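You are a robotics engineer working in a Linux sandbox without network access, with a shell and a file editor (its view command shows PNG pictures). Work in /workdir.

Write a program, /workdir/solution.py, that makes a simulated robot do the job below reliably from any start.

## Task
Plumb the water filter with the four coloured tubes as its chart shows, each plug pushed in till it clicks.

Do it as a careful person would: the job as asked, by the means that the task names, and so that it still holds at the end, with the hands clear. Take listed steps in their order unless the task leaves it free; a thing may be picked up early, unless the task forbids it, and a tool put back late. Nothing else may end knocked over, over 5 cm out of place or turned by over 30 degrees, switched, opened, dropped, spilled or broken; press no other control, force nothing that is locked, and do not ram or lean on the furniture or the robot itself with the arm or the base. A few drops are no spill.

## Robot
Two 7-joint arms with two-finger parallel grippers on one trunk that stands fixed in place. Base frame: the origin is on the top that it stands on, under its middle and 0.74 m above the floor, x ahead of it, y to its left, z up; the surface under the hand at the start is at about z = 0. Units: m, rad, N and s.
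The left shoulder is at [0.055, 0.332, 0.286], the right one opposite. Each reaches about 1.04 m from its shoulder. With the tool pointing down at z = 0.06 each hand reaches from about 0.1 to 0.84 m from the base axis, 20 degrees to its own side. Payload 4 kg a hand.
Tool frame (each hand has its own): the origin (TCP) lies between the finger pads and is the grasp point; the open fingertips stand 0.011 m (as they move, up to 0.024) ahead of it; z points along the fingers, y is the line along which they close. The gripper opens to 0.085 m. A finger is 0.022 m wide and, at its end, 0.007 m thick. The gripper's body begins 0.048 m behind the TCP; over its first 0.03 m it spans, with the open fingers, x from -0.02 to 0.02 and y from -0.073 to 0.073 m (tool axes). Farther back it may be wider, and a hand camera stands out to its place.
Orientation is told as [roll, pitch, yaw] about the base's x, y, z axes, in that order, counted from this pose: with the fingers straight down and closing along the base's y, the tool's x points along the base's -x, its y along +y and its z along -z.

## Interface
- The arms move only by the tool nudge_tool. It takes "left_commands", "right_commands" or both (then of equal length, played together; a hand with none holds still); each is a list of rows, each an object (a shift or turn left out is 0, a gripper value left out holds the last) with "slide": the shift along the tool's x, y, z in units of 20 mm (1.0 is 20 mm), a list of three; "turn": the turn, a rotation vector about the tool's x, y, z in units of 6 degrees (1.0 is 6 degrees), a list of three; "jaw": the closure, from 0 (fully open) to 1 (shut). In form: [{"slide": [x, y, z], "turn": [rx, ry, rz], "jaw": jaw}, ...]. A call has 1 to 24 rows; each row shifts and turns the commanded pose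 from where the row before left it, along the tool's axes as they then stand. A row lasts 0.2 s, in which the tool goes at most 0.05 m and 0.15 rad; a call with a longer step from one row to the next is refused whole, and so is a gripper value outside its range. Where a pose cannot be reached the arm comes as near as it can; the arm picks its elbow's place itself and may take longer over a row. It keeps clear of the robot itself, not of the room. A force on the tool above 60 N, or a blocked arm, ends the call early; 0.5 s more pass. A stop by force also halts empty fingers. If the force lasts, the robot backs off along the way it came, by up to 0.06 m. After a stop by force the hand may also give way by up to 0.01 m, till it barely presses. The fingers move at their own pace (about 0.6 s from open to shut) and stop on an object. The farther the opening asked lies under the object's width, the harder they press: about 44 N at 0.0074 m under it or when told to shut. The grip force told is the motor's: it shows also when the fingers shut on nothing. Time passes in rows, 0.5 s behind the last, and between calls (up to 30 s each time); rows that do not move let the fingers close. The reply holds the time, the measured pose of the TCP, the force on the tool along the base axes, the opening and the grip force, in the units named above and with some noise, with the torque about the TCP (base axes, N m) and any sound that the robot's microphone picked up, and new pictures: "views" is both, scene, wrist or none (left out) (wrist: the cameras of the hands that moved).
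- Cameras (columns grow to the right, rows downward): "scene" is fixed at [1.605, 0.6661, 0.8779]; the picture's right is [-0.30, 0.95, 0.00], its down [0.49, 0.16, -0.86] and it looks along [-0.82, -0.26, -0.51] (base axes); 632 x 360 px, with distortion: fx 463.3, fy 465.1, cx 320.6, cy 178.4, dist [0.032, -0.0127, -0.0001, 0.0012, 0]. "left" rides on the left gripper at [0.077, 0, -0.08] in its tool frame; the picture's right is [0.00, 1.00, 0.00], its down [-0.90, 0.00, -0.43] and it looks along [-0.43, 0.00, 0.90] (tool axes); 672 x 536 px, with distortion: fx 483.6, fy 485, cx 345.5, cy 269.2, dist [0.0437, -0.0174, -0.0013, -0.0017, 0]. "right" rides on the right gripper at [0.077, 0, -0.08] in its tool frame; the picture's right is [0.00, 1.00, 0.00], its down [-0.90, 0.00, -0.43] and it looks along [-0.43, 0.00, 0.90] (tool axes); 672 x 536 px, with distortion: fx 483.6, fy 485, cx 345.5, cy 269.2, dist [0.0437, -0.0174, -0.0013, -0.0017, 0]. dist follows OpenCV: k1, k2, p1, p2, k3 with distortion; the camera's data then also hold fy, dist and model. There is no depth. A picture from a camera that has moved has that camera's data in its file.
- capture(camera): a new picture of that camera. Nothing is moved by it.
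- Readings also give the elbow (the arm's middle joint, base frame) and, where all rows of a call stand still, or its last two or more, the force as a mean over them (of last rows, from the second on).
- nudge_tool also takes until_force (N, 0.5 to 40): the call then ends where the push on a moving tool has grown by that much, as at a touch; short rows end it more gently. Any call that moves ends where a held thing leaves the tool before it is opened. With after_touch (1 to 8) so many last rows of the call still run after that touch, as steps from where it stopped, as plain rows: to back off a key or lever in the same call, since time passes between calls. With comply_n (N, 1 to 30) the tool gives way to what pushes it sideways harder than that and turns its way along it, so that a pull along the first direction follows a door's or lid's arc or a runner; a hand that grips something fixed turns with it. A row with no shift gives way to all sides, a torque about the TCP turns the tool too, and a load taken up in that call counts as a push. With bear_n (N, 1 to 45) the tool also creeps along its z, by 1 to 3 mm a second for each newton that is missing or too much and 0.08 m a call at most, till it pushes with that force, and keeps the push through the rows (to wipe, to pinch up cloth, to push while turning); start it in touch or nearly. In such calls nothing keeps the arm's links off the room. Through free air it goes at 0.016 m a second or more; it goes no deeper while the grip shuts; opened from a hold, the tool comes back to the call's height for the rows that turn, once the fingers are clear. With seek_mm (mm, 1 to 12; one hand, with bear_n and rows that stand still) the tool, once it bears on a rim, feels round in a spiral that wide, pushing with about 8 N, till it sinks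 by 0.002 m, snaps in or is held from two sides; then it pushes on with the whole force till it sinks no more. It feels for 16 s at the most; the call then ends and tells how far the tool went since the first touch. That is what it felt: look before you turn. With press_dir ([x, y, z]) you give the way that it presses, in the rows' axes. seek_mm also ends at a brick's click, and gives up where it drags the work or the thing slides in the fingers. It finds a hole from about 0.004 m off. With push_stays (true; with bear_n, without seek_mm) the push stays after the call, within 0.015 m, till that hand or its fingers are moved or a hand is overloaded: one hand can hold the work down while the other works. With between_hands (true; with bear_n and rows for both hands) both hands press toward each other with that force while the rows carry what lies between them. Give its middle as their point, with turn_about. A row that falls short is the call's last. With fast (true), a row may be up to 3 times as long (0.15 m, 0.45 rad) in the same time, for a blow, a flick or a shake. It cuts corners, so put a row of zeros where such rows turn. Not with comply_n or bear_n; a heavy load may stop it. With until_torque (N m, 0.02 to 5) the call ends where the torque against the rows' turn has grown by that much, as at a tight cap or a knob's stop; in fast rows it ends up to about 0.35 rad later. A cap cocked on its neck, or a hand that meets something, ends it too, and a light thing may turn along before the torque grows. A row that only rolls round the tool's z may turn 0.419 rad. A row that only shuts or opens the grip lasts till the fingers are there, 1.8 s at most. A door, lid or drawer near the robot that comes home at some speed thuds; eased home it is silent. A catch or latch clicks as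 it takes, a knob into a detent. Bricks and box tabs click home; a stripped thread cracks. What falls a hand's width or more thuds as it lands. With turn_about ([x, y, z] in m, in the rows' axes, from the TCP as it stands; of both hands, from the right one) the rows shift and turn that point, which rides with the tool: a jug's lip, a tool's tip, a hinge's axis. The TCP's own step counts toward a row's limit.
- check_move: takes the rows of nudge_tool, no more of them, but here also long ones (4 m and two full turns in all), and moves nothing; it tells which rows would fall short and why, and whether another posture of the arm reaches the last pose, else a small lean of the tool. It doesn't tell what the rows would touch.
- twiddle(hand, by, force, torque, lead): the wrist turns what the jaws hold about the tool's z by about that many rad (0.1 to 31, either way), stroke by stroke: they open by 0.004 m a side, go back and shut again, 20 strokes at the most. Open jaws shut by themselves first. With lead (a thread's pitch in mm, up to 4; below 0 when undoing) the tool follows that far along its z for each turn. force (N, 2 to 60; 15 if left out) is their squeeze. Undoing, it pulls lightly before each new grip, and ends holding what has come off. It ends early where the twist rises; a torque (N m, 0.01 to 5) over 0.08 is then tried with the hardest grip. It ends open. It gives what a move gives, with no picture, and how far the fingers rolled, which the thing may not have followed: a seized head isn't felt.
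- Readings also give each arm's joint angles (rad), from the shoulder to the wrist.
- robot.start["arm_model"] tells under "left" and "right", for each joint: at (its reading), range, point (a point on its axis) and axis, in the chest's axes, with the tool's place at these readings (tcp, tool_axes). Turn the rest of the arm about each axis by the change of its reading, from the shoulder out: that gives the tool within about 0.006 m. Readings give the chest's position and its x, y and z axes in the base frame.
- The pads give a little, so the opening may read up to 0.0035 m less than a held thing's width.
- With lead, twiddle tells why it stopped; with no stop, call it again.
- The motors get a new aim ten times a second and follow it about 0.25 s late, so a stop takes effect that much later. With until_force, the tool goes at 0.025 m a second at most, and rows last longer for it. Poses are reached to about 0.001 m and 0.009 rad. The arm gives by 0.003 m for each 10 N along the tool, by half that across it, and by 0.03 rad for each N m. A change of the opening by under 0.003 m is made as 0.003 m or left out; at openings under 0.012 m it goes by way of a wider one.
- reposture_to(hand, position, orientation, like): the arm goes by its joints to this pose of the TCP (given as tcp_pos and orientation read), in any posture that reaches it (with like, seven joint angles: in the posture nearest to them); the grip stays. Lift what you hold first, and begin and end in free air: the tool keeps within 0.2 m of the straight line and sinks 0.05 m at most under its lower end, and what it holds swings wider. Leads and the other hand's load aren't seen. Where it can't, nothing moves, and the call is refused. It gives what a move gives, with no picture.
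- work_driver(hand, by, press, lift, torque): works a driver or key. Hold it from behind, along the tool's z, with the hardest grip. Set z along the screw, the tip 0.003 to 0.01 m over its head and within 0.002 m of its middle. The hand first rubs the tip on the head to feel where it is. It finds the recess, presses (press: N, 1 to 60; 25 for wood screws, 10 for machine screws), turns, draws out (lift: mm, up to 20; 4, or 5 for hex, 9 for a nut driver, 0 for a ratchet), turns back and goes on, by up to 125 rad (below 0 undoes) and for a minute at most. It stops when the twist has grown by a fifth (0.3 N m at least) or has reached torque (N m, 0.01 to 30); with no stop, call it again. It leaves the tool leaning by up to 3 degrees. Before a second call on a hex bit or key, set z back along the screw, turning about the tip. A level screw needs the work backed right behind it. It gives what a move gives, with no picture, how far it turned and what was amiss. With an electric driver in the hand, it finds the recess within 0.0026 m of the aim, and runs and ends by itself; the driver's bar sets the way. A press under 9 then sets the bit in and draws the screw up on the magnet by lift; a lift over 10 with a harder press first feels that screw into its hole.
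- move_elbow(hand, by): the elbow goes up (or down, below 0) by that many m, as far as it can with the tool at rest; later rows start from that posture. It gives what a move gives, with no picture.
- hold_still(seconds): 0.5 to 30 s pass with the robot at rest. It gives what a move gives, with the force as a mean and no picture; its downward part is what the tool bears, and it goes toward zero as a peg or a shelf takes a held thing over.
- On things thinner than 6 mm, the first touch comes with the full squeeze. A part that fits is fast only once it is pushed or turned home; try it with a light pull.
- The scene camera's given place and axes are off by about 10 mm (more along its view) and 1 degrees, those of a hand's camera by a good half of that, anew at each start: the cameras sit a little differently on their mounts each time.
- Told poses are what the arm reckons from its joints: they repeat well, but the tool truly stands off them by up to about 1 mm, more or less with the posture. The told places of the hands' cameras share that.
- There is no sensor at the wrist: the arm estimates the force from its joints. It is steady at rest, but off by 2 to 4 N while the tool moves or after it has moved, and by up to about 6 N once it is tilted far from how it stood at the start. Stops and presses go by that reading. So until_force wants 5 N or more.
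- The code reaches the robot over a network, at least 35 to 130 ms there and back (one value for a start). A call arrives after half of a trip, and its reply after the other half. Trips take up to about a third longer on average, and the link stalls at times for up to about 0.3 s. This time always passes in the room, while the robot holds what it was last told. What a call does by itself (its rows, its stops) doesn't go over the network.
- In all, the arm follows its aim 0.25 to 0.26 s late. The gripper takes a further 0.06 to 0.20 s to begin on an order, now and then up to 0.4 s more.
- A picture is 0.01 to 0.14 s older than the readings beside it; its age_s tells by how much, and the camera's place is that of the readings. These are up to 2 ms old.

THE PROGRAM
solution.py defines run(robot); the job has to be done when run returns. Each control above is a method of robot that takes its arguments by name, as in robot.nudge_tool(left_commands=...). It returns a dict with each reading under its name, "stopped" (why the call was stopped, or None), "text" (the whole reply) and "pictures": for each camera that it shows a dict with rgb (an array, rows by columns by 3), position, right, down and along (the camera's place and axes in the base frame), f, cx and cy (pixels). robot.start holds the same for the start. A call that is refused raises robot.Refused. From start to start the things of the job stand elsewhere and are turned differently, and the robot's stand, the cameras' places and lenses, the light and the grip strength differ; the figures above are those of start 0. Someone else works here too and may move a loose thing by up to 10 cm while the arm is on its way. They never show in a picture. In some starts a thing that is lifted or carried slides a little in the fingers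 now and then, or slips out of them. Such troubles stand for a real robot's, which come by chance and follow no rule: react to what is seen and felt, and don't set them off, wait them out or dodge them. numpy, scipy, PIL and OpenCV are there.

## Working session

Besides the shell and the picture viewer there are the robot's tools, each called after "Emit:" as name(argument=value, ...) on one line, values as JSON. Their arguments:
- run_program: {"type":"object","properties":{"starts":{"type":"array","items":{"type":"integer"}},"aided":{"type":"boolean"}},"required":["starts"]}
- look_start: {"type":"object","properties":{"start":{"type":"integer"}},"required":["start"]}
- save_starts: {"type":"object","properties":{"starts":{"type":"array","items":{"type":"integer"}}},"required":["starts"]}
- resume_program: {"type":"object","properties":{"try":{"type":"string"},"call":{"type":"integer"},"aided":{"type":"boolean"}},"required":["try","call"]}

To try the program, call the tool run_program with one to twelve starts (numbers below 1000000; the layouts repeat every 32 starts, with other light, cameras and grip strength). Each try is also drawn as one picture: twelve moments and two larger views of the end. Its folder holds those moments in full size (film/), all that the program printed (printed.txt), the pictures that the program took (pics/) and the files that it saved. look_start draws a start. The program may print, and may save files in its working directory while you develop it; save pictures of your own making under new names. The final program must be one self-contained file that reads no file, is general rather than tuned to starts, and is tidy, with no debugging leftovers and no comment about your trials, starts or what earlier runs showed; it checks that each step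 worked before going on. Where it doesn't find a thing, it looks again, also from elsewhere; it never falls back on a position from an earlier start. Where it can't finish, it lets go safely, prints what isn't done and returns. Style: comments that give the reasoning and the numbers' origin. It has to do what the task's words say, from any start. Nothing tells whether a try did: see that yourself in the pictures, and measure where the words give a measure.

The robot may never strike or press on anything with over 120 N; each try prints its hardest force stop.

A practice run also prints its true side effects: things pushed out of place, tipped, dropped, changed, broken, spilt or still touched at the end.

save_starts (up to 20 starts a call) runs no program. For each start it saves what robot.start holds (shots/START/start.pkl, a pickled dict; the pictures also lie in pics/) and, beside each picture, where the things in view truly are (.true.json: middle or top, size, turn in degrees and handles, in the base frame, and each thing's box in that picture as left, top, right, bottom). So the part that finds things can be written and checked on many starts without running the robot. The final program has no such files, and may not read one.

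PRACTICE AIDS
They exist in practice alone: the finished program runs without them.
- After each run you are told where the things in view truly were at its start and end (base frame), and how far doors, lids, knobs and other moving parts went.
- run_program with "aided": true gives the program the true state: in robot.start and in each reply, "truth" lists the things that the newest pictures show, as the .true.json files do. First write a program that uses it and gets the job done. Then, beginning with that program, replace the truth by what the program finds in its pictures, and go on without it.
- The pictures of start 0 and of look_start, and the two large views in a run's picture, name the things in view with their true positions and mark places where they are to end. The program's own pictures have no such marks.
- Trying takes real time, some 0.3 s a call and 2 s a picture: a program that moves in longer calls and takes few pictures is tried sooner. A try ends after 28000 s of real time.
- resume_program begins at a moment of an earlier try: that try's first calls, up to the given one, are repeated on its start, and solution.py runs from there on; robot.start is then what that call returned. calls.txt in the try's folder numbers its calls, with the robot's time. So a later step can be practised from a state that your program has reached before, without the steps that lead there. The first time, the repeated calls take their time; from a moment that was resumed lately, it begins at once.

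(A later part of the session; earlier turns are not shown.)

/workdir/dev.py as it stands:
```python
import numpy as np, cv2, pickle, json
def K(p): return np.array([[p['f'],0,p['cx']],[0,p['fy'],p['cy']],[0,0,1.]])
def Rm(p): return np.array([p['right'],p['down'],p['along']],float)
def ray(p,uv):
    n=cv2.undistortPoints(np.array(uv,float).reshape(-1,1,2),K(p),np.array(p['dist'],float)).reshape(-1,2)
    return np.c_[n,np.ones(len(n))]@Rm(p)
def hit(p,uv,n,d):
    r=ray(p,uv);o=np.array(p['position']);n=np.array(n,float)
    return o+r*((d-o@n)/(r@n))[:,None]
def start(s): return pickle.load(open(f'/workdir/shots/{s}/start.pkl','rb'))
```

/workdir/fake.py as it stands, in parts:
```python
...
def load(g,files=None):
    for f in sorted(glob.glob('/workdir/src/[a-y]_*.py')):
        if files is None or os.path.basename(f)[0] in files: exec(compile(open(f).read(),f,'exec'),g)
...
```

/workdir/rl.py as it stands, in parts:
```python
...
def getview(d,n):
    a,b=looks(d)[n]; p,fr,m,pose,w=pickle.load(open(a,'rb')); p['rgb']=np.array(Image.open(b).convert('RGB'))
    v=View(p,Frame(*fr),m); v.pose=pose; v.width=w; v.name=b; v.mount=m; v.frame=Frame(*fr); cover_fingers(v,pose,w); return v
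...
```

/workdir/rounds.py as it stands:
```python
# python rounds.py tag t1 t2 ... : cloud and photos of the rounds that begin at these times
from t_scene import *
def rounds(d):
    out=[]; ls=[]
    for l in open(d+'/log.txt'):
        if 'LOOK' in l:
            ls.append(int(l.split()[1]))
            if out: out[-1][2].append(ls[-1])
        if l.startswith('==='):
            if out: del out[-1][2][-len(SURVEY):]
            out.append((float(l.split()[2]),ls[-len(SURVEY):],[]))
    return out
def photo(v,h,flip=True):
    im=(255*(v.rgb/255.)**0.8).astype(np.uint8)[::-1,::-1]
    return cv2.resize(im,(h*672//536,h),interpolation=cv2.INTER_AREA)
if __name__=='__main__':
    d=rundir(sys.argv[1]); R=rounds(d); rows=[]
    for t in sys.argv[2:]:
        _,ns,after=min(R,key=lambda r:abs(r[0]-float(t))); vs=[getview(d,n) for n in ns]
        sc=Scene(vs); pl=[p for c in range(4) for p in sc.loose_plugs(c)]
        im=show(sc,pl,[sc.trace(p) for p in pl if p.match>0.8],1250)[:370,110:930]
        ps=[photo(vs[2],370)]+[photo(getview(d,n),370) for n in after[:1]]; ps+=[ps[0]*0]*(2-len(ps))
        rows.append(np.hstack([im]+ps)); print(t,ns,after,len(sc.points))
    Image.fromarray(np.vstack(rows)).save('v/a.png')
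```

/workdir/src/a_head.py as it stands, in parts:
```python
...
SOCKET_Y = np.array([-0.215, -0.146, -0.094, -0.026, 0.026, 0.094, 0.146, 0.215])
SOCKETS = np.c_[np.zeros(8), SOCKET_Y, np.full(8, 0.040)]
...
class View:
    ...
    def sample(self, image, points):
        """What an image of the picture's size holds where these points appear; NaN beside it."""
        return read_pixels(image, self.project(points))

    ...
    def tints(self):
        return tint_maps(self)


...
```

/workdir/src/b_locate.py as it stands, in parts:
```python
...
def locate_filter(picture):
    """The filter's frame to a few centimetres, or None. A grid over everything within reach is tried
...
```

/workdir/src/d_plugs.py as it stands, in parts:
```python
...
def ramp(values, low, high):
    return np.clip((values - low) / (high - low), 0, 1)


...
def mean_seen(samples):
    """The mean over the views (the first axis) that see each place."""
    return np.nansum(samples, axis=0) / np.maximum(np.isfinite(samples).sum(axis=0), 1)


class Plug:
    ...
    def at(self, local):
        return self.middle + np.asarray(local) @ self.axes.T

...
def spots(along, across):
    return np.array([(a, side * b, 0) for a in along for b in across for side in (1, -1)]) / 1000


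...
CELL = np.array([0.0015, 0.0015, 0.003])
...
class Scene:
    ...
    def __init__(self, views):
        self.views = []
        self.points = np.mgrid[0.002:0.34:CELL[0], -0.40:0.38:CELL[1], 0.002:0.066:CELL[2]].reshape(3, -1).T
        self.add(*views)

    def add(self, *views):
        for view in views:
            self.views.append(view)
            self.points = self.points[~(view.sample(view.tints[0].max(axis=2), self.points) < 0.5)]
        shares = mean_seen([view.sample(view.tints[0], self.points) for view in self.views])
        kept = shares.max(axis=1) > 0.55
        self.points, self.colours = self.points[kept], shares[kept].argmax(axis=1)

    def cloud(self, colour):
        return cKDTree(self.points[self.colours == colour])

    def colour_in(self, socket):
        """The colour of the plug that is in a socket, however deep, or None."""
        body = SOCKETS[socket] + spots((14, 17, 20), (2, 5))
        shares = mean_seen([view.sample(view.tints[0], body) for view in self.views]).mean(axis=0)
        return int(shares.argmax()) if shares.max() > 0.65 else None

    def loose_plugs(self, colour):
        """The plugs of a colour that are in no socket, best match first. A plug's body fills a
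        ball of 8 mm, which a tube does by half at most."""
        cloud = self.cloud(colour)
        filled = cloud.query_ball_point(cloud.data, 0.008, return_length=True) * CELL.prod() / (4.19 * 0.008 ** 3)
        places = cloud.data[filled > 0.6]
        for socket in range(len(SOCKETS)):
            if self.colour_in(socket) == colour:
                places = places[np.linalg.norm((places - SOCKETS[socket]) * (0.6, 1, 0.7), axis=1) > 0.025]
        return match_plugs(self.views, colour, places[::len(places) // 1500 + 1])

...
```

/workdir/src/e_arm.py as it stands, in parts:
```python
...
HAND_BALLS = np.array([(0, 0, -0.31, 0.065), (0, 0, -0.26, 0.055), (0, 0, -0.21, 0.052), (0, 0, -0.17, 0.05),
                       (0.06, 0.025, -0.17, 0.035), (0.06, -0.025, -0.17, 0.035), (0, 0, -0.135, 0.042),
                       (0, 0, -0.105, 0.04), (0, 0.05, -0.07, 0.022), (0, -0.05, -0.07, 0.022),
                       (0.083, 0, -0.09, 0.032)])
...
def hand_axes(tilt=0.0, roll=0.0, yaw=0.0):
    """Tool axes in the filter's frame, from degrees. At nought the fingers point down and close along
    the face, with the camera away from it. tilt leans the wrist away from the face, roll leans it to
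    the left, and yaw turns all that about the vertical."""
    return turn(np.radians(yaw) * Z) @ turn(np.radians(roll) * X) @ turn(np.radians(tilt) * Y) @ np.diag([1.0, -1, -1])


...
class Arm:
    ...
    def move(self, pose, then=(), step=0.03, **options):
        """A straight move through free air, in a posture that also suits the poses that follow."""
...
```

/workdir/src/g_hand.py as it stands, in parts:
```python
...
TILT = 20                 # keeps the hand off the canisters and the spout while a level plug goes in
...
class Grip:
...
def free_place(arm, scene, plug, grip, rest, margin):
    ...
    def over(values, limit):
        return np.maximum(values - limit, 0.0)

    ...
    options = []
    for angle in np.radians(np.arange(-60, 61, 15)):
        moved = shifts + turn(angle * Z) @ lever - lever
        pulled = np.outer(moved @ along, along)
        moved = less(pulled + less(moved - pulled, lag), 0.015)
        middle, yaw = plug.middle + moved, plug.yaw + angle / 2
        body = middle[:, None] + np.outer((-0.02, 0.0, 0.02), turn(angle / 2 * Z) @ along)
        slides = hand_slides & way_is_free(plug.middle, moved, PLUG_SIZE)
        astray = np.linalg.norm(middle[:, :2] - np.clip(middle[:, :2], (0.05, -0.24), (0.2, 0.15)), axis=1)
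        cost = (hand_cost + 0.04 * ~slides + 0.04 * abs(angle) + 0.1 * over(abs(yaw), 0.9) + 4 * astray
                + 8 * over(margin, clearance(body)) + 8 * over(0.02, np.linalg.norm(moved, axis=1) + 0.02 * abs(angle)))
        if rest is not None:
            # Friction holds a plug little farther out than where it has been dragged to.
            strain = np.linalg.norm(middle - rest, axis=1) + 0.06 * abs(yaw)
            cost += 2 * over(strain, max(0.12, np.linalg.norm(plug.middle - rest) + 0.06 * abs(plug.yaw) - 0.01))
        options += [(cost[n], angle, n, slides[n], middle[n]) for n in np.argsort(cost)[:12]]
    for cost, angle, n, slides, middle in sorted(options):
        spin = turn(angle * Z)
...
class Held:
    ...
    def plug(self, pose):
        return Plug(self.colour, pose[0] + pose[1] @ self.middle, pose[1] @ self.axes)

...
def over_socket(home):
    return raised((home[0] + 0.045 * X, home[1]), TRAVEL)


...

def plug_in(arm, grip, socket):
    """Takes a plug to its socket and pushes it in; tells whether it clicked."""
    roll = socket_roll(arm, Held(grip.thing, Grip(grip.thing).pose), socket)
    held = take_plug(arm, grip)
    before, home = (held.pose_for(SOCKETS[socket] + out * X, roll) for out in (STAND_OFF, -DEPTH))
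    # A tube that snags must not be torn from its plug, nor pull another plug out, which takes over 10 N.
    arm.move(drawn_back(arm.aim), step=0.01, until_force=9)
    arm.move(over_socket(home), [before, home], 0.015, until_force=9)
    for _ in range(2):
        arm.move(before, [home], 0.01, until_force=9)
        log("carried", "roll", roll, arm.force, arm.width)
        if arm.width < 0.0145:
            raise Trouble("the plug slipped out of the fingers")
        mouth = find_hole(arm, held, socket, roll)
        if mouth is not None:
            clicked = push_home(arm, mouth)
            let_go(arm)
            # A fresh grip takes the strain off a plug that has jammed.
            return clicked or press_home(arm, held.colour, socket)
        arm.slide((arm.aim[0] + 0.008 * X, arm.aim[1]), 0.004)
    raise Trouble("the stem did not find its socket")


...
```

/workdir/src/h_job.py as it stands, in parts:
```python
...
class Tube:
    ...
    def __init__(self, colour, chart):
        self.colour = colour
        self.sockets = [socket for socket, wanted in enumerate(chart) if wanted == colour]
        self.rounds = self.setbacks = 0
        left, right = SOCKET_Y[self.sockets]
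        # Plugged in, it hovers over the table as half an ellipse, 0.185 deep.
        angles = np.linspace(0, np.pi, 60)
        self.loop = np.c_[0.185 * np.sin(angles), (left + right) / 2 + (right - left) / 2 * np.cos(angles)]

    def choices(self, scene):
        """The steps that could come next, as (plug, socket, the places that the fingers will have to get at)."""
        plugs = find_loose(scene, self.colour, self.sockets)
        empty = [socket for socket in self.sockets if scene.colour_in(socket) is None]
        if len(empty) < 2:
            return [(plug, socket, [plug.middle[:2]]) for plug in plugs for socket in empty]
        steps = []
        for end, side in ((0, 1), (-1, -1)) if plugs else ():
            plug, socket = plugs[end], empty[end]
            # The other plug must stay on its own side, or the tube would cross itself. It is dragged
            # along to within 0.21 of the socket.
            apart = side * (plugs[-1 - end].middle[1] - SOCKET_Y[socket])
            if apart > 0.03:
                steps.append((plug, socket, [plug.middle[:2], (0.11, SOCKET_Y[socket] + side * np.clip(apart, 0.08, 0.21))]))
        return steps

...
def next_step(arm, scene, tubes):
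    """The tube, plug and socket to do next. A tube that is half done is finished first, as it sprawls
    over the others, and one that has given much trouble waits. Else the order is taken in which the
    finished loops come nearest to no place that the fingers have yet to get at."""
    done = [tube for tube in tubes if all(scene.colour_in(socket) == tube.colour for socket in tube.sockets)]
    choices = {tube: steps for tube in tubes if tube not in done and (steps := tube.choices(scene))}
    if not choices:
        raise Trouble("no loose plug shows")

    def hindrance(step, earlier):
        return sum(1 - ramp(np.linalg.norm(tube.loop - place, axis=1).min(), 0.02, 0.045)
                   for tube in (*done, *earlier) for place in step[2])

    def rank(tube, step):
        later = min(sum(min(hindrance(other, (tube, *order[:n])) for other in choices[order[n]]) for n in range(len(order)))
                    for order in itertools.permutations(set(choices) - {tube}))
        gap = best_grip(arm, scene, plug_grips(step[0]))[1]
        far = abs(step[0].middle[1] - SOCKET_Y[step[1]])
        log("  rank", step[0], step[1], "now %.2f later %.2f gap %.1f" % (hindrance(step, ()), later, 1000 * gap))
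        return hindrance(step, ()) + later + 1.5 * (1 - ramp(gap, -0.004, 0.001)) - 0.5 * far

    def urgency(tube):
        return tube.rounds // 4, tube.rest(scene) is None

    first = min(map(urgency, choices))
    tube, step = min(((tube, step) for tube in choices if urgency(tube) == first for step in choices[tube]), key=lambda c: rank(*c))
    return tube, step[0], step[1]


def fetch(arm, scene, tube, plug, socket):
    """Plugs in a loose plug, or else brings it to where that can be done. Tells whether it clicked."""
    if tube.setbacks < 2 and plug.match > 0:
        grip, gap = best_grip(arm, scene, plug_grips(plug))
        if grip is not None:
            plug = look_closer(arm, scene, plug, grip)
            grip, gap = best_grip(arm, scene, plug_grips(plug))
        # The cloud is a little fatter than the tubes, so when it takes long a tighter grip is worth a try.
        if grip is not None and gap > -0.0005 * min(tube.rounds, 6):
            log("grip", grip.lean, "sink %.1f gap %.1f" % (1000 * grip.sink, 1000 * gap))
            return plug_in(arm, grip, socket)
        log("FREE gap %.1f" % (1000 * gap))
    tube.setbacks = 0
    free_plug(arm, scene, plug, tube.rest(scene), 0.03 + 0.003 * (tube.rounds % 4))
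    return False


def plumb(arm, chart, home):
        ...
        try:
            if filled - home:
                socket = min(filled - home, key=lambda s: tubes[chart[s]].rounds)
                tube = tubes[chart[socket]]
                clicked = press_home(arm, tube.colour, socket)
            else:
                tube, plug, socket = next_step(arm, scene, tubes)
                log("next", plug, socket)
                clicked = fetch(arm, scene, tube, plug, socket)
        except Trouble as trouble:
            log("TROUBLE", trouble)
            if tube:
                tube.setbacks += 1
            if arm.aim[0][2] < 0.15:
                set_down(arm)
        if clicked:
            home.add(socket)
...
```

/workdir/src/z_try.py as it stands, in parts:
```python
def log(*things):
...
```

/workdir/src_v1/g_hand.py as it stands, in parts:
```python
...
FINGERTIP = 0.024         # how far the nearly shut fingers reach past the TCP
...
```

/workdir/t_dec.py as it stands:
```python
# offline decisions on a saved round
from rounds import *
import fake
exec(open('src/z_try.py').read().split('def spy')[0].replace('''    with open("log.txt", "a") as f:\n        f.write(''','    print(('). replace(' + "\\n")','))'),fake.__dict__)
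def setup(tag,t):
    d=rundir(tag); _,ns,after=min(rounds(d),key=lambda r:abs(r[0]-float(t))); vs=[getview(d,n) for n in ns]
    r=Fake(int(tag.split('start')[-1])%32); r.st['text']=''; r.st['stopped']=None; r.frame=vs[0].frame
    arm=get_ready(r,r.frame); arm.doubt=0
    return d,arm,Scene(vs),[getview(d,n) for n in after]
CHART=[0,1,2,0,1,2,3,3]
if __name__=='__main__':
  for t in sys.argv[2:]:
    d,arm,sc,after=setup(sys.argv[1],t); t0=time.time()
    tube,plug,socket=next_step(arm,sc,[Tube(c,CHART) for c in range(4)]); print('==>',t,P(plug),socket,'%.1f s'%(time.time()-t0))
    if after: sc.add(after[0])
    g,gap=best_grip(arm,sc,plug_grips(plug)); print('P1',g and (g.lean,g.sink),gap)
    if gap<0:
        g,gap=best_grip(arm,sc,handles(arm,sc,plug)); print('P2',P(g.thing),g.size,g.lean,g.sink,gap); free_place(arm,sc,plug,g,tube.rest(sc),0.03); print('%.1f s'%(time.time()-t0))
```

View /workdir/v/a.png

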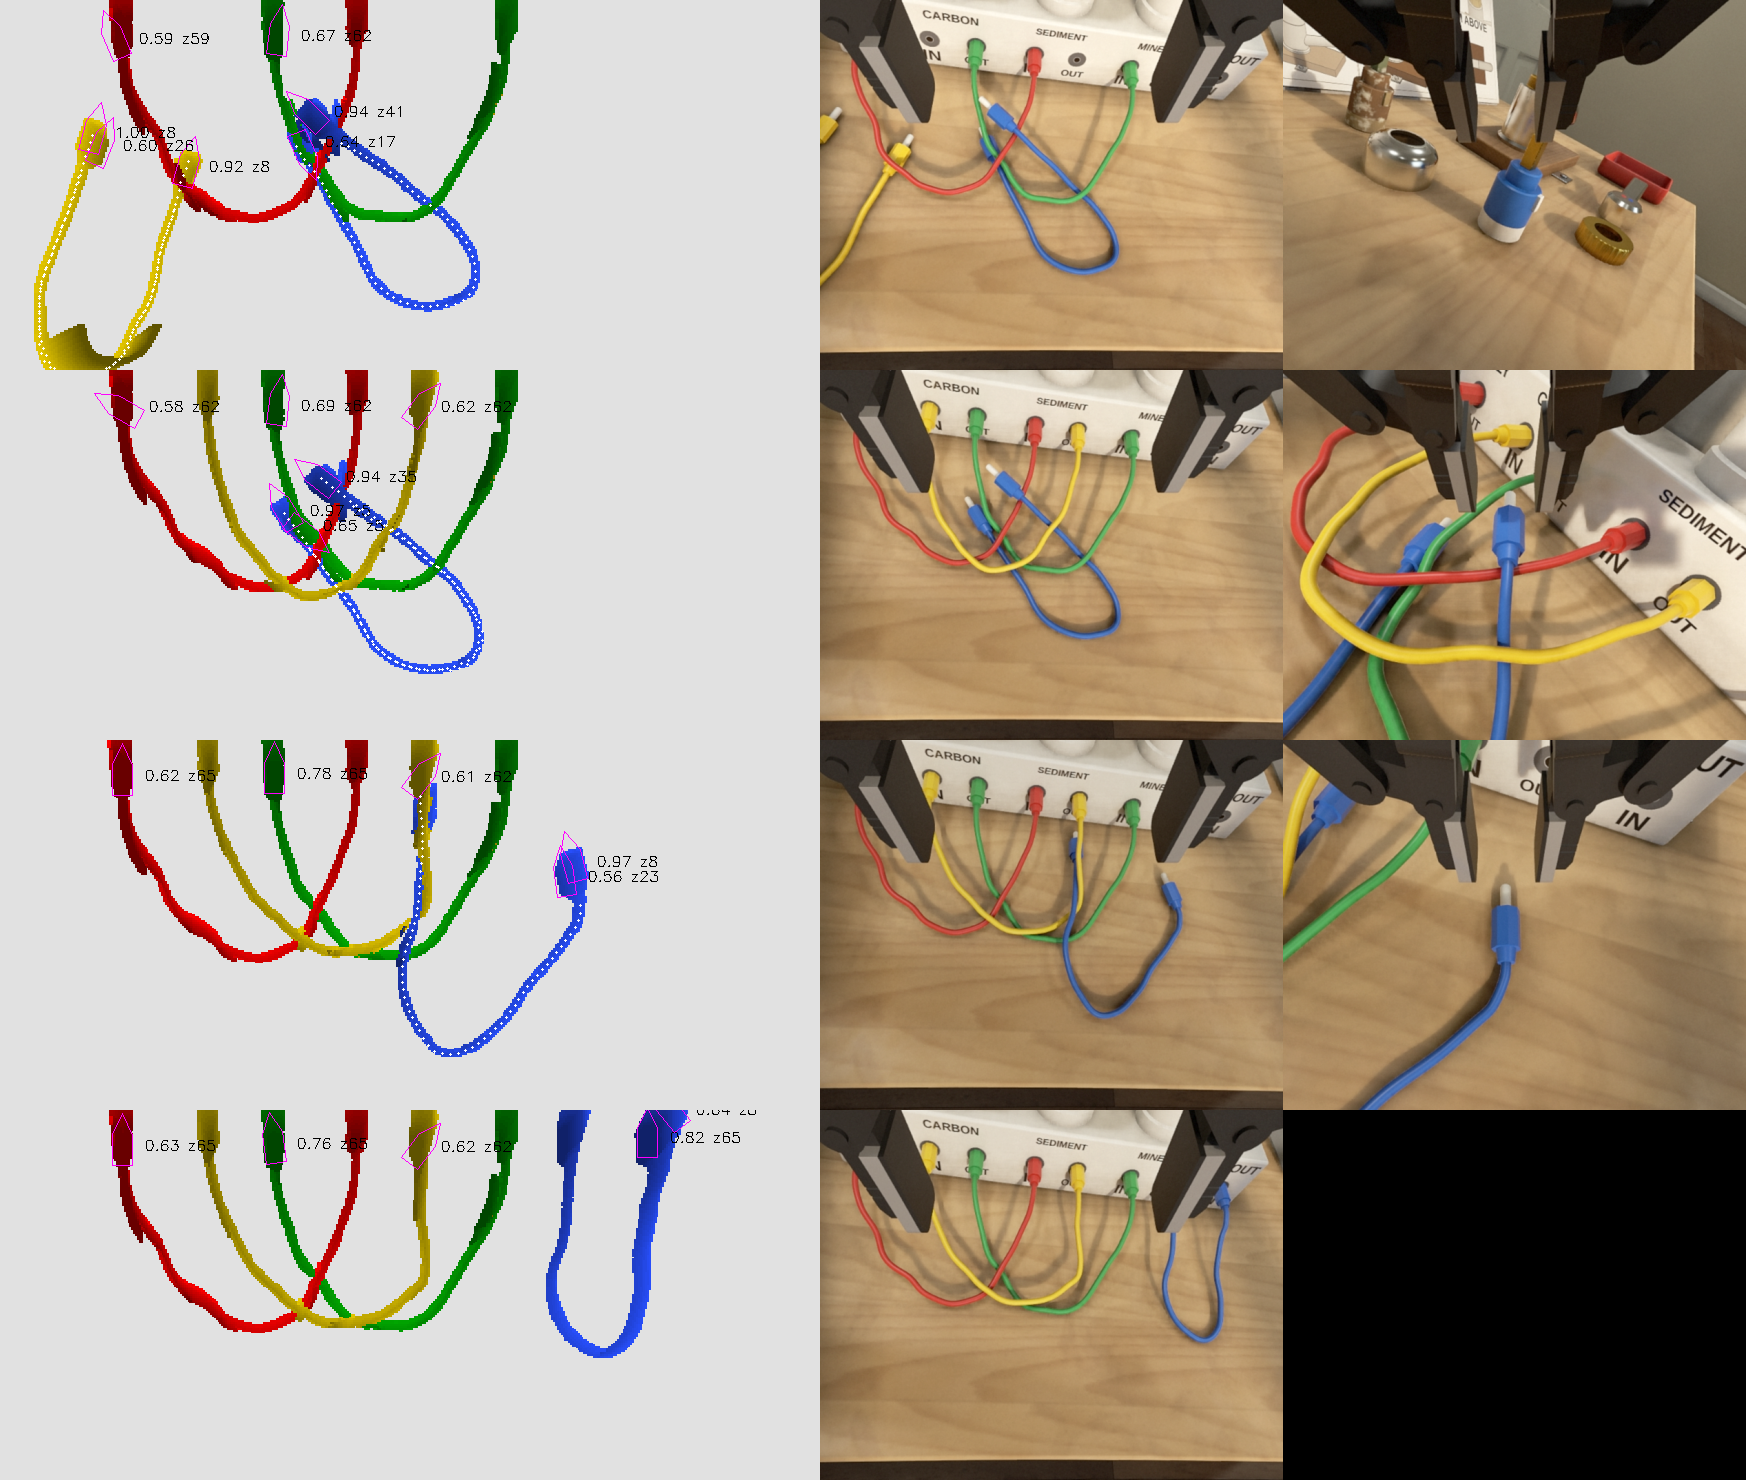

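```bash
cd /workdir && python - <<'E'
p='src/d_plugs.py'; s=open(p).read()
s=s.replace('''        shares = mean_seen([view.sample(view.tints[0], self.points) for view in self.views])
        kept = shares.max(axis=1) > 0.55
''','''        seen = np.array([view.sample(view.tints[0], self.points) for view in self.views])
        shares = mean_seen(seen)
        # What only one view sees is taken to lie on the table; else things beside the filter would show here.
        kept = (shares.max(axis=1) > 0.55) & ((np.isfinite(seen[..., 0]).sum(axis=0) > 1) | (self.points[:, 2] < 0.015))
''')
s=s.replace('places = cloud.data[filled > 0.6]','places = cloud.data[(filled > 0.6) & (cloud.data[:, 2] < 0.055)]')
s=s.replace('-0.40:0.38:CELL[1]','-0.40:0.36:CELL[1]')
open(p,'w').write(s)

p='src/g_hand.py'; s=open(p).read()
s=s.replace('''        astray = np.linalg.norm(middle[:, :2] - np.clip(middle[:, :2], (0.05, -0.24), (0.2, 0.15)), axis=1)
''','''        wrist = middle + hand_axes(TILT, 0, np.degrees(yaw)) @ (HAND_BALLS[0, :3] - FINGERTIP * Z)
        astray = (np.linalg.norm(middle[:, :2] - np.clip(middle[:, :2], (0.05, -0.24), (0.2, 0.15)), axis=1)
                  + over(np.linalg.norm(wrist - arm.joint_points[1], axis=1), 0.69) / 2)
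''')
s=s.replace('''def plug_in(arm, grip, socket):
    """Takes a plug to its socket and pushes it in; tells whether it clicked."""''','''def plug_in(arm, grip, socket, woven):
    """Takes a plug to its socket and pushes it in; tells whether it clicked. woven says that its tube
    runs under a loop that the plug has to be lifted out of."""''')
s=s.replace('''    arm.move(over_socket(home), [before, home], 0.015, until_force=9)
''','''    above = over_socket(home)
    if woven:
        # The loop rises with the tube and would catch on the fingers, but near the face it is held down.
        arm.move((above[0] + (arm.aim[0][1] - above[0][1]) * Y, above[1]), [above], 0.01, until_force=9)
    arm.move(above, [before, home], 0.015, until_force=9)
''')
open(p,'w').write(s)

p='src/h_job.py'; s=open(p).read()
a=s.index('        left, right = SOCKET_Y[self.sockets]'); b=s.index('    def choices(')
s=s[:a]+'''        # Plugged in, it hovers over the table as half an ellipse, 0.185 deep.
        ends, angles = SOCKET_Y[self.sockets], np.linspace(0, np.pi, 60)
        self.centre, self.radii = np.array([0, ends.mean()]), np.array([0.185, np.ptp(ends) / 2])
        self.loop = self.centre + self.radii * np.c_[np.sin(angles), np.cos(angles)]

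    def is_in(self, scene):
        return all(scene.colour_in(socket) == self.colour for socket in self.sockets)

    def weaves(self, plug, socket):
        """Whether a plug would have to be lifted out of this tube's loop to get to a socket."""
        inside = np.linalg.norm((plug.middle[:2] - self.centre) / self.radii) < 1
        return inside and not self.sockets[0] < socket < self.sockets[1]

'''+s[b:]
s=s.replace('''    done = [tube for tube in tubes if all(scene.colour_in(socket) == tube.colour for socket in tube.sockets)]
''','''    done = [tube for tube in tubes if tube.is_in(scene)]
''')
s=s.replace('''        return sum(1 - ramp(np.linalg.norm(tube.loop - place, axis=1).min(), 0.02, 0.045)
                   for tube in (*done, *earlier) for place in step[2])
''','''        plug, socket, places = step
        return sum(sum(1 - ramp(np.linalg.norm(tube.loop - place, axis=1).min(), 0.02, 0.045) for place in places)
                   + 1.5 * tube.weaves(plug, socket) for tube in (*done, *earlier))
''')
s=s.replace('''    finished loops come nearest to no place that the fingers have yet to get at."""''','''    finished loops least hinder the fingers and enclose the fewest loose plugs."""''')
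s=s.replace('def fetch(arm, scene, tube, plug, socket):','def fetch(arm, scene, tube, plug, socket, woven):')
s=s.replace('return plug_in(arm, grip, socket)','return plug_in(arm, grip, socket, woven)')
s=s.replace('''                clicked = fetch(arm, scene, tube, plug, socket)''','''                woven = any(other.is_in(scene) and other.weaves(plug, socket) for other in tubes)
                clicked = fetch(arm, scene, tube, plug, socket, woven)''')
open(p,'w').write(s)
E
for a in 020_start16 020_start18 020_start2 020_start25 020_start30 020_start7 019_start17; do echo $a; python t_dec.py $a 40 | grep -E '^(  rank|==)'; done; python t_dec.py 020_start28 396 447 508| grep -Ev '^  (loose|rank)';python t_dec.py 020_start18 260 | cut -c1-150
```

```text
020_start16
  rank <r 77.5 11.6 5.3 yaw 11.0 pitch -0.6 m1.00> 0 now 0.00 later 4.14 gap 2.8
  rank <y 31.3 -177.0 6.8 yaw 22.1 pitch 1.0 m1.00> 4 now 0.00 later 6.78 gap 3.7
  rank <g 207.4 58.1 11.4 yaw 7.4 pitch 1.3 m0.99> 2 now 0.00 later 5.96 gap 2.8
  rank <g 196.6 138.6 9.2 yaw 7.4 pitch 0.8 m0.99> 5 now 0.00 later 5.96 gap 1.5
  rank <b 113.5 -28.5 7.1 yaw 7.0 pitch -0.5 m0.99> 7 now 0.00 later 3.14 gap 4.2
==> 40 <b 113.5 -28.5 7.1 yaw 7.0 pitch -0.5 m0.99> 7 4.4 s
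020_start18
  rank <r 46.0 10.0 5.2 yaw 9.1 pitch 0.5 m1.00> 0 now 0.00 later 6.00 gap 2.5
  rank <y 136.4 -162.4 6.9 yaw -18.1 pitch -1.2 m0.99> 4 now 0.00 later 7.00 gap 3.8
  rank <g 72.7 193.7 9.9 yaw -24.2 pitch -2.2 m1.00> 2 now 0.00 later 7.50 gap 3.6
  rank <b 103.8 71.8 6.2 yaw 3.5 pitch -1.2 m0.99> 7 now 0.00 later 6.34 gap 2.8
==> 40 <r 46.0 10.0 5.2 yaw 9.1 pitch 0.5 m1.00> 0 4.3 s
020_start2
  rank <r 95.3 27.2 6.5 yaw 20.3 pitch -1.2 m1.00> 0 now 0.00 later 6.93 gap 3.4
  rank <y 144.1 -141.4 7.0 yaw 3.8 pitch -0.3 m0.99> 4 now 0.00 later 5.84 gap -1.9
  rank <g 143.7 138.6 7.8 yaw 0.3 pitch -4.0 m1.00> 2 now 0.00 later 5.08 gap -5.0
  rank <b 47.0 -47.6 8.6 yaw 0.4 pitch -0.9 m1.00> 7 now 0.00 later 3.34 gap 4.4
==> 40 <b 47.0 -47.6 8.6 yaw 0.4 pitch -0.9 m1.00> 7 4.5 s
020_start25
  rank <r 88.4 29.5 9.0 yaw 16.5 pitch 3.4 m1.00> 0 now 0.00 later 5.10 gap 1.3
  rank <y 74.6 -163.3 4.6 yaw 2.2 pitch 0.3 m0.99> 4 now 0.00 later 7.00 gap 4.0
  rank <g 53.2 186.1 8.3 yaw -28.7 pitch -0.0 m1.00> 2 now 0.00 later 5.00 gap 3.7
  rank <b 68.3 -26.3 10.6 yaw -13.4 pitch -3.5 m0.99> 7 now 0.00 later 4.53 gap 4.4
==> 40 <b 68.3 -26.3 10.6 yaw -13.4 pitch -3.5 m0.99> 7 4.5 s
020_start30
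  rank <r 96.4 29.4 3.5 yaw 32.3 pitch -1.2 m0.99> 0 now 0.00 later 7.48 gap 3.4
  rank <y 146.4 -169.5 7.8 yaw -24.7 pitch -1.2 m0.99> 4 now 0.00 later 7.34 gap 3.6
  rank <g 77.6 192.0 9.7 yaw 34.9 pitch 0.9 m0.99> 2 now 0.00 later 5.01 gap -1000.0
  rank <b 30.5 -48.1 6.6 yaw 17.8 pitch 0.4 m1.00> 7 now 0.00 later 4.84 gap -0.1
==> 40 <b 30.5 -48.1 6.6 yaw 17.8 pitch 0.4 m1.00> 7 4.6 s
020_start7
  rank <r 125.4 -57.1 7.1 yaw 1.0 pitch 0.4 m1.00> 0 now 0.00 later 5.67 gap 3.8
  rank <r 120.2 11.6 8.7 yaw 4.3 pitch -0.5 m1.00> 3 now 0.00 later 5.67 gap 2.8
  rank <y 134.0 -152.4 8.3 yaw -20.9 pitch -0.3 m1.00> 4 now 0.00 later 6.59 gap 3.8
  rank <g 81.1 175.2 7.4 yaw -19.1 pitch -1.4 m1.00> 2 now 0.00 later 4.08 gap 3.5
  rank <b 66.6 -25.4 7.4 yaw 0.7 pitch -0.7 m1.00> 7 now 0.00 later 4.54 gap 4.8
==> 40 <g 81.1 175.2 7.4 yaw -19.1 pitch -1.4 m1.00> 2 4.9 s
019_start17
  rank <r 118.2 139.7 9.2 yaw -62.1 pitch -0.1 m0.95> 0 now 0.00 later 5.64 gap -3.4
  rank <y 163.3 -132.9 6.7 yaw -5.6 pitch -1.8 m1.00> 4 now 0.00 later 4.42 gap 3.8
  rank <g 85.4 192.4 7.5 yaw -28.3 pitch -0.8 m1.00> 2 now 0.00 later 4.14 gap 3.8
  rank <b 54.3 60.5 8.3 yaw 6.3 pitch -2.0 m1.00> 7 now 0.00 later 4.84 gap 2.5
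==> 40 <g 85.4 192.4 7.5 yaw -28.3 pitch -0.8 m1.00> 2 4.8 s
==> 396 <g 68.1 255.2 13.6 yaw 36.5 pitch -1.9 m0.86> 2 1.6 s
P1 None -1.0
P2 <g 149.2 310.4 8.8 yaw 33.6 pitch 0.5 m0.00> 0.006 (np.float64(-19.0), np.float64(28.0), False) -0.0021787849767506357 0.0025775910332779166
free place [0.0, -200.0, 0.0] 0 cost 0.240 False to [61.22, 80.34, 13.32]
2.4 s
==> 447 <g 195.1 96.8 8.3 yaw 55.4 pitch -6.0 m0.98> 2 1.3 s
P1 None -1.0
P2 <g 195.1 96.8 8.3 yaw 55.4 pitch -6.0 m0.98> 0.016 (-18, 0, False) 0.0031394272731596466 0.003970685042298132
free place [-70.0, -50.0, 0.0] 0 cost 0.142 True to [137.34, 55.48, 8.35]
1.8 s
==> 508 <g 164.0 102.0 7.9 yaw 35.5 pitch -4.4 m0.99> 2 0.9 s
P1 None -1.0
P2 <g 164.0 102.0 7.9 yaw 35.5 pitch -4.4 m0.99> 0.016 (-18, 0, False) 0.002969945917080853 0.003709451487378017
free place [-40.0, -60.0, 0.0] 0 cost 0.105 True to [132.32, 54.45, 7.94]
1.5 s
  loose <y 110.0 -238.0 8.0 yaw -15.0 pitch 0.0 m1.00> <y 111.5 -238.6 7.7 yaw -17.7 pitch -0.8 m1.00>
  loose <y 137.0 -163.0 8.0 yaw -15.0 pitch 0.0 m0.92> <y 136.6 -162.3 8.7 yaw -19.1 pitch -0.6 m0.94>
  loose <b 93.5 -62.5 41.0 yaw 45.0 pitch 0.0 m0.94> <b 94.1 -60.8 38.1 yaw 51.7 pitch 2.3 m0.98>
  rank <y 136.6 -162.3 8.7 yaw -19.1 pitch -0.6 m0.94> 4 now 3.50 later 7.47 gap -11.0
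  rank <b 94.1 -60.8 38.1 yaw 51.7 pitch 2.3 m0.98> 7 now 4.97 later 3.50 gap 1.5
==> 260 <b 94.1 -60.8 38.1 yaw 51.7 pitch 2.3 m0.98> 7 2.2 s
P1 ((20, 14, False), np.float64(0.002228632061656994)) 0.001540789018092882
```

```bash
cd /workdir && grep -h '^TROUBLE' runs/01[89]_*/log.txt runs/020_*/log.txt | cut -c1-75 | sed 's/row [0-9]*//' | sort | uniq -c; grep -c 'thud' runs/019_*/log.txt runs/020_*/log.txt | tr '\n' ' '; cat > t_b.py <<'E'
import re,glob,sys,numpy as np
D=[]
for d in sorted(sum([glob.glob('runs/%s_*'%a) for a in sys.argv[1:]],[])):
    L=[l for l in open(d+'/log.txt') if not l.startswith('   .')]
    for i,l in enumerate(L):
        if l.startswith('before'):
            n=[float(x) for x in re.findall(r'-?\d+\.\d+',l)]; dd=np.array(n[6:11])-n[:5]; D.append([*dd,n[11],*n[12:15]])
            nxt=' '.join(x[:60].strip() for x in L[i+1:i+4] if x[:4] in('touc','SEEK','push'))
            if abs(dd[0])>2.5 or abs(dd[2])>2 or abs(dd[4])>5 or 'SEEK' in nxt or 'snap' not in nxt: print(d[5:],l[8],dd.round(1),n[11],nxt[:190])
D=np.array(D); print(len(D),D.mean(0).round(2),D.std(0).round(2))
E
python t_b.py 019 020; grep -h '^CAL' runs/0{19,20}_*/log.txt | awk '{print $NF}' | sort -n | tail -3; grep -h overview runs/0{19,20}_*/log.txt | awk '{print $NF}' | cut -c1-4| sort -n | tr '\n' ' '; for f in runs/0{19,20}_*/log.txt; do grep -c '^CAL' $f; done | tr '\n' ' '; python -c "
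import pickle
L={**pickle.load(open('loc0.pkl','rb')),**pickle.load(open('loc1.pkl','rb'))}; print(len(L), list(L.items())[0])"
```

```text
     32 TROUBLE no room for the fingers on the tube
      1 TROUBLE stopped in  (left hand): the force on the tool changed by as 
      1 TROUBLE stopped in  (left hand): the force on the tool changed by as m
      1 TROUBLE stopped in  (right hand): the force on the tool changed by as
      1 TROUBLE stopped in  (right hand): the force on the tool changed by as 
      2 TROUBLE the fingers landed on something
      4 TROUBLE the fingers missed
      1 TROUBLE the plug has been moved
      1 TROUBLE the plug has moved
runs/019_start10/log.txt:0 runs/019_start16/log.txt:0 runs/019_start17/log.txt:1 runs/019_start25/log.txt:0 runs/019_start28/log.txt:0 runs/019_start6/log.txt:0 runs/020_start15/log.txt:0 runs/020_start16/log.txt:1 runs/020_start18/log.txt:1 runs/020_start2/log.txt:0 runs/020_start25/log.txt:0 runs/020_start28/log.txt:0 runs/020_start30/log.txt:0 runs/020_start7/log.txt:0 019_start10 r [-2.7  0.6 -0.4  0.2  0.7] 0.99 touch depth 10.3 [-10.32, -0.18, -0.61] [-1.34, 2.9, -3.4] push ['heard: snap'] ahead 20.0 [17.89, -1.48, 1.8]
019_start10 g [-1.3  0.2  0.3  2.3  1.3] 0.83 touch depth 2.1 [-2.12, 0.47, -0.56] [0.78, 1.34, -1.7] SEEK depth 12.7 [-12.66, 0.05, -0.15] stopped in row 2 (righ push ['heard: snap'] ahead 12.0 [13.93, 1.91, 1.2]
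019_start28 r [-3.   0.2 -0.1  0.9 -0.4] 0.93 touch depth 10.4 [-10.44, 0.24, -0.39] [-1.84, 1.27, -0.3] push ['heard: snap'] ahead 21.8 [16.83, -4.54, 5.0]
020_start16 g [ 1.5 -0.2  1.5  0.  -5.5] 0.97 touch depth 10.4 [-10.38, 0.22, -0.31] [-0.64, 0.35, -0.4] push [] ahead 25.8 [22.22, -3.46, -0.8]
020_start16 y [ 0.  -0.3  0.   0.3  0.4] 0.94 touch depth 3.2 [-3.2, 0.37, -0.48] [1.42, -0.56, 0.3] SEEK depth 12.7 [-12.75, 0.06, -0.19] stopped in row 2 (righ push ['heard: snap'] ahead 12.0 [14.01, -3.77, 4.9]
020_start2 y [1.  0.2 1.1 1.5 6.3] 0.85 touch depth 9.9 [-9.93, 0.14, -0.44] [3.04, 0.92, -1.9] push ['heard: snap'] ahead 16.0 [11.81, -0.2, 2.7]
020_start25 r [ 2.4  1.  -3.4 -1.  -1.9] 0.75 touch depth 5.1 [-5.09, 0.26, 0.56] [-2.83, 0.28, -2.3] push [] ahead 27.8 [17.12, -3.07, -7.2]
020_start28 r [-2.8  0.3 -1.  -0.4 -0.9] 0.92 touch depth 8.6 [-8.59, 0.06, -1.08] [5.87, 1.34, -1.2] push ['heard: snap'] ahead 24.1 [18.39, 1.83, 5.1]
020_start30 r [-3.1  0.3 -1.2 -0.2  0.9] 0.89 touch depth 7.9 [-7.86, 0.22, -0.91] [3.75, -0.92, -2.6] push ['heard: snap'] ahead 18.8 [15.13, -2.14, 4.5]
020_start30 r [-2.9  0.4 -1.1  0.2  0.5] 0.86 touch depth 9.8 [-9.76, 0.3, -0.51] [-2.12, -0.99, 0.2] push ['heard: snap'] ahead 20.8 [16.34, 1.18, 8.3]
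92 [-0.89  0.25 -0.22  0.18 -0.02  0.89  0.02  0.04 -0.01] [1.14 0.48 0.74 0.68 1.71 0.07 0.2  0.29 0.25]
0.221
0.226
0.255
9.44 9.45 9.47 9.50 9.51 9.53 9.61 9.69 9.74 10.5 11.8 11.8 12.2 12.8 5 5 5 5 5 5 5 5 5 5 5 5 5 5 72 (0, array([0.47502809, 0.47313083, 5.51070238]))
```

```bash
cd /workdir && for t in 019_start17 020_start18; do grep -B3 -A1 thud runs/$t/log.txt | cut -c1-200 | sed 's/ q \[.*room/ room/'; done; grep -h -B3 'fingers landed\|fingers missed' runs/0{19,20}_*/log.txt | cut -c1-150 | sed 's/ q \[.*room/ room/' | head -30; cat > t_l.py <<'E'
from fake import *
import fake
sc=[]
for d in sorted(glob.glob('shots/*'))[::2]:
    n=int(d.split('/')[-1]); st=start(n); old=fake.refine_place; best=[]
    def rp(*a):
        r=old(*a); best.append(r[1]); return r
    fake.refine_place=rp; f=fake.locate_filter(st['pictures']['scene']); fake.refine_place=old
    sc.append((round(max(best),1),n))
print(sorted(sc)[:8])
E
python t_l.py
```

```text
   . 453 t643 rows1until_force p [239.0, -163.6, 25.5] off [0.1, 0.5, -0.8] [-0.3, 0.1, 0.1] F [-1.9, 1.8, 2.0] w 0.0048 room 0.073 
   . 454 t644 rows1 p [239.0, -163.6, 25.5] off [0.1, 0.5, -0.8] [-0.2, 0.0, 0.1] F [-1.8, 1.6, 1.9] w 0.0339 room 0.074 
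   . 455 t646 rows5 p [240.1, -164.2, 93.9] off [-0.4, 0.3, -0.1] [-0.2, 0.0, 0.1] F [-2.3, 1.3, -1.3] w 0.0339 room 0.130 
   . 456 t648 rows7 p [119.7, -210.6, 249.5] off [-0.3, -0.6, -0.5] [0.1, -0.1, 0.0] F [-0.1, 1.6, 0.8] w 0.0339 room 0.079 heard: thud 
   . 457 t649 rows1 p [120.1, -209.7, 249.7] off [0.2, 0.6, -0.0] [0.1, 0.1, 0.0] F [-0.1, 1.7, 1.0] w 0.0851 room 0.080 
   . 343 t495 rows5 p [125.8, 83.1, 89.8] off [-1.7, 0.6, -0.9] [0.1, 0.1, -0.0] F [-1.4, 1.7, -2.4] w 0.0336 room 0.050 
   . 344 t496 repost p [126.6, 82.0, 90.5] off [-0.1, -0.8, 0.2] [-0.1, 0.1, 0.0] F [-2.6, 2.0, -2.8] w 0.0336 room 0.055 
   . 345 t497 repost p [126.6, 82.3, 90.5] off [-0.0, -0.6, 0.2] [-0.0, 0.1, 0.0] F [-2.0, 2.8, -3.2] w 0.0336 room 0.059 
   . 346 t499 rows7 p [150.1, 129.8, 229.8] off [0.1, -0.2, -0.2] [0.1, 0.2, -0.0] F [0.3, -0.8, -1.7] w 0.0336 room 0.049 heard: thud 
   . 347 t501 rows1 p [150.2, 130.0, 229.8] off [0.1, 0.1, -0.1] [0.1, 0.1, -0.0] F [0.1, -0.5, -1.6] w 0.0851 room 0.049 
down short -0.7 [-0.35, 2.05, -1.0]
   . 171 t253 rows1 p [173.4, 363.0, 82.3] off [0.5, 0.2, -0.5] [-0.2, 0.1, -0.1] F [-0.2, 2.2, -1.1] w 0.0 q [0.1, 1.51, 1.5, 0.54, -1.06, 0.89, 1.96
width 0.0
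TROUBLE the fingers missed
--
down short -0.8 [0.21, 1.63, -0.1]
   . 190 t280 rows1 p [173.4, 362.6, 82.7] off [0.3, -0.2, 0.0] [0.1, -0.0, -0.2] F [-0.3, 1.6, -0.8] w 0.0 q [0.1, 1.5, 1.43, 0.56, -0.99, 0.86, 1.96
width 0.0
TROUBLE the fingers missed
--
down short -1.0 [-0.42, 1.84, -0.9]
   . 210 t307 rows1 p [172.3, 363.4, 82.1] off [-0.8, 0.6, -0.6] [0.2, -0.0, 0.0] F [-0.4, 1.7, -1.0] w 0.0 q [0.1, 1.5, 1.43, 0.55, -0.98, 0.86, 1.94
width 0.0
TROUBLE the fingers missed
--
down short 0.3 [-1.41, 2.12, -1.2]
   . 230 t334 rows1 p [172.9, 362.2, 82.5] off [-0.1, -0.5, -0.2] [0.3, -0.2, 0.3] F [-0.2, 2.5, -1.2] w 0.0 q [0.11, 1.5, 1.45, 0.56, -1.01, 0.86, 1.
width 0.0
TROUBLE the fingers missed
[(np.float64(13.0), 10), (np.float64(13.1), 44), (np.float64(14.2), 40), (np.float64(14.6), 91), (np.float64(14.8), 35), (np.float64(15.2), 53), (np.float64(15.3), 51), (np.float64(15.7), 19)]
```

```bash
cd /workdir && cat > t_f.py <<'E'
from rounds import *
import re
CH=[0,1,2,0,1,2,3,3]; lo=[];hi=[]
for d in sorted(sum([glob.glob('runs/%s*'%a) for a in sys.argv[1:]],[])):
    F=[eval(m) for m in re.findall(r'=== t \S+ filled (set\(\)|\{.*?\})',open(d+'/log.txt').read())]
    for (t,ns,_),f in list(zip(rounds(d),F))[:18:2]:
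        vs=[getview(d,n) for n in ns]
        for s in range(8):
            body = SOCKETS[s] + spots((14, 17, 20), (2, 5))
            sm=np.array([view.sample(view.tints[0], body) for view in vs]); sh=mean_seen(sm).mean(axis=0)[CH[s]]
            (lo if s in f else hi).append((round(float(sh),2),d[5:],t,s,int(np.isfinite(sm[:,0,0]).sum())))
print(sorted(lo)[:6]); print(sorted(hi)[-6:])
E
python t_f.py 020_start{16,18,2,30,25} 019_start17
```

```text
[(0.99, '020_start16', 857.4, 4, 2), (1.0, '019_start17', 141.5, 2, 2), (1.0, '019_start17', 243.2, 2, 2), (1.0, '019_start17', 243.2, 5, 3), (1.0, '019_start17', 243.2, 7, 1), (1.0, '019_start17', 347.4, 2, 2)]
[(0.0, '020_start30', 337.5, 4, 3), (0.0, '020_start30', 337.5, 5, 3), (0.0, '020_start30', 429.6, 1, 3), (0.0, '020_start30', 429.6, 2, 2), (0.0, '020_start30', 429.6, 5, 3), (0.0, '020_start30', 522.1, 5, 3)]
```

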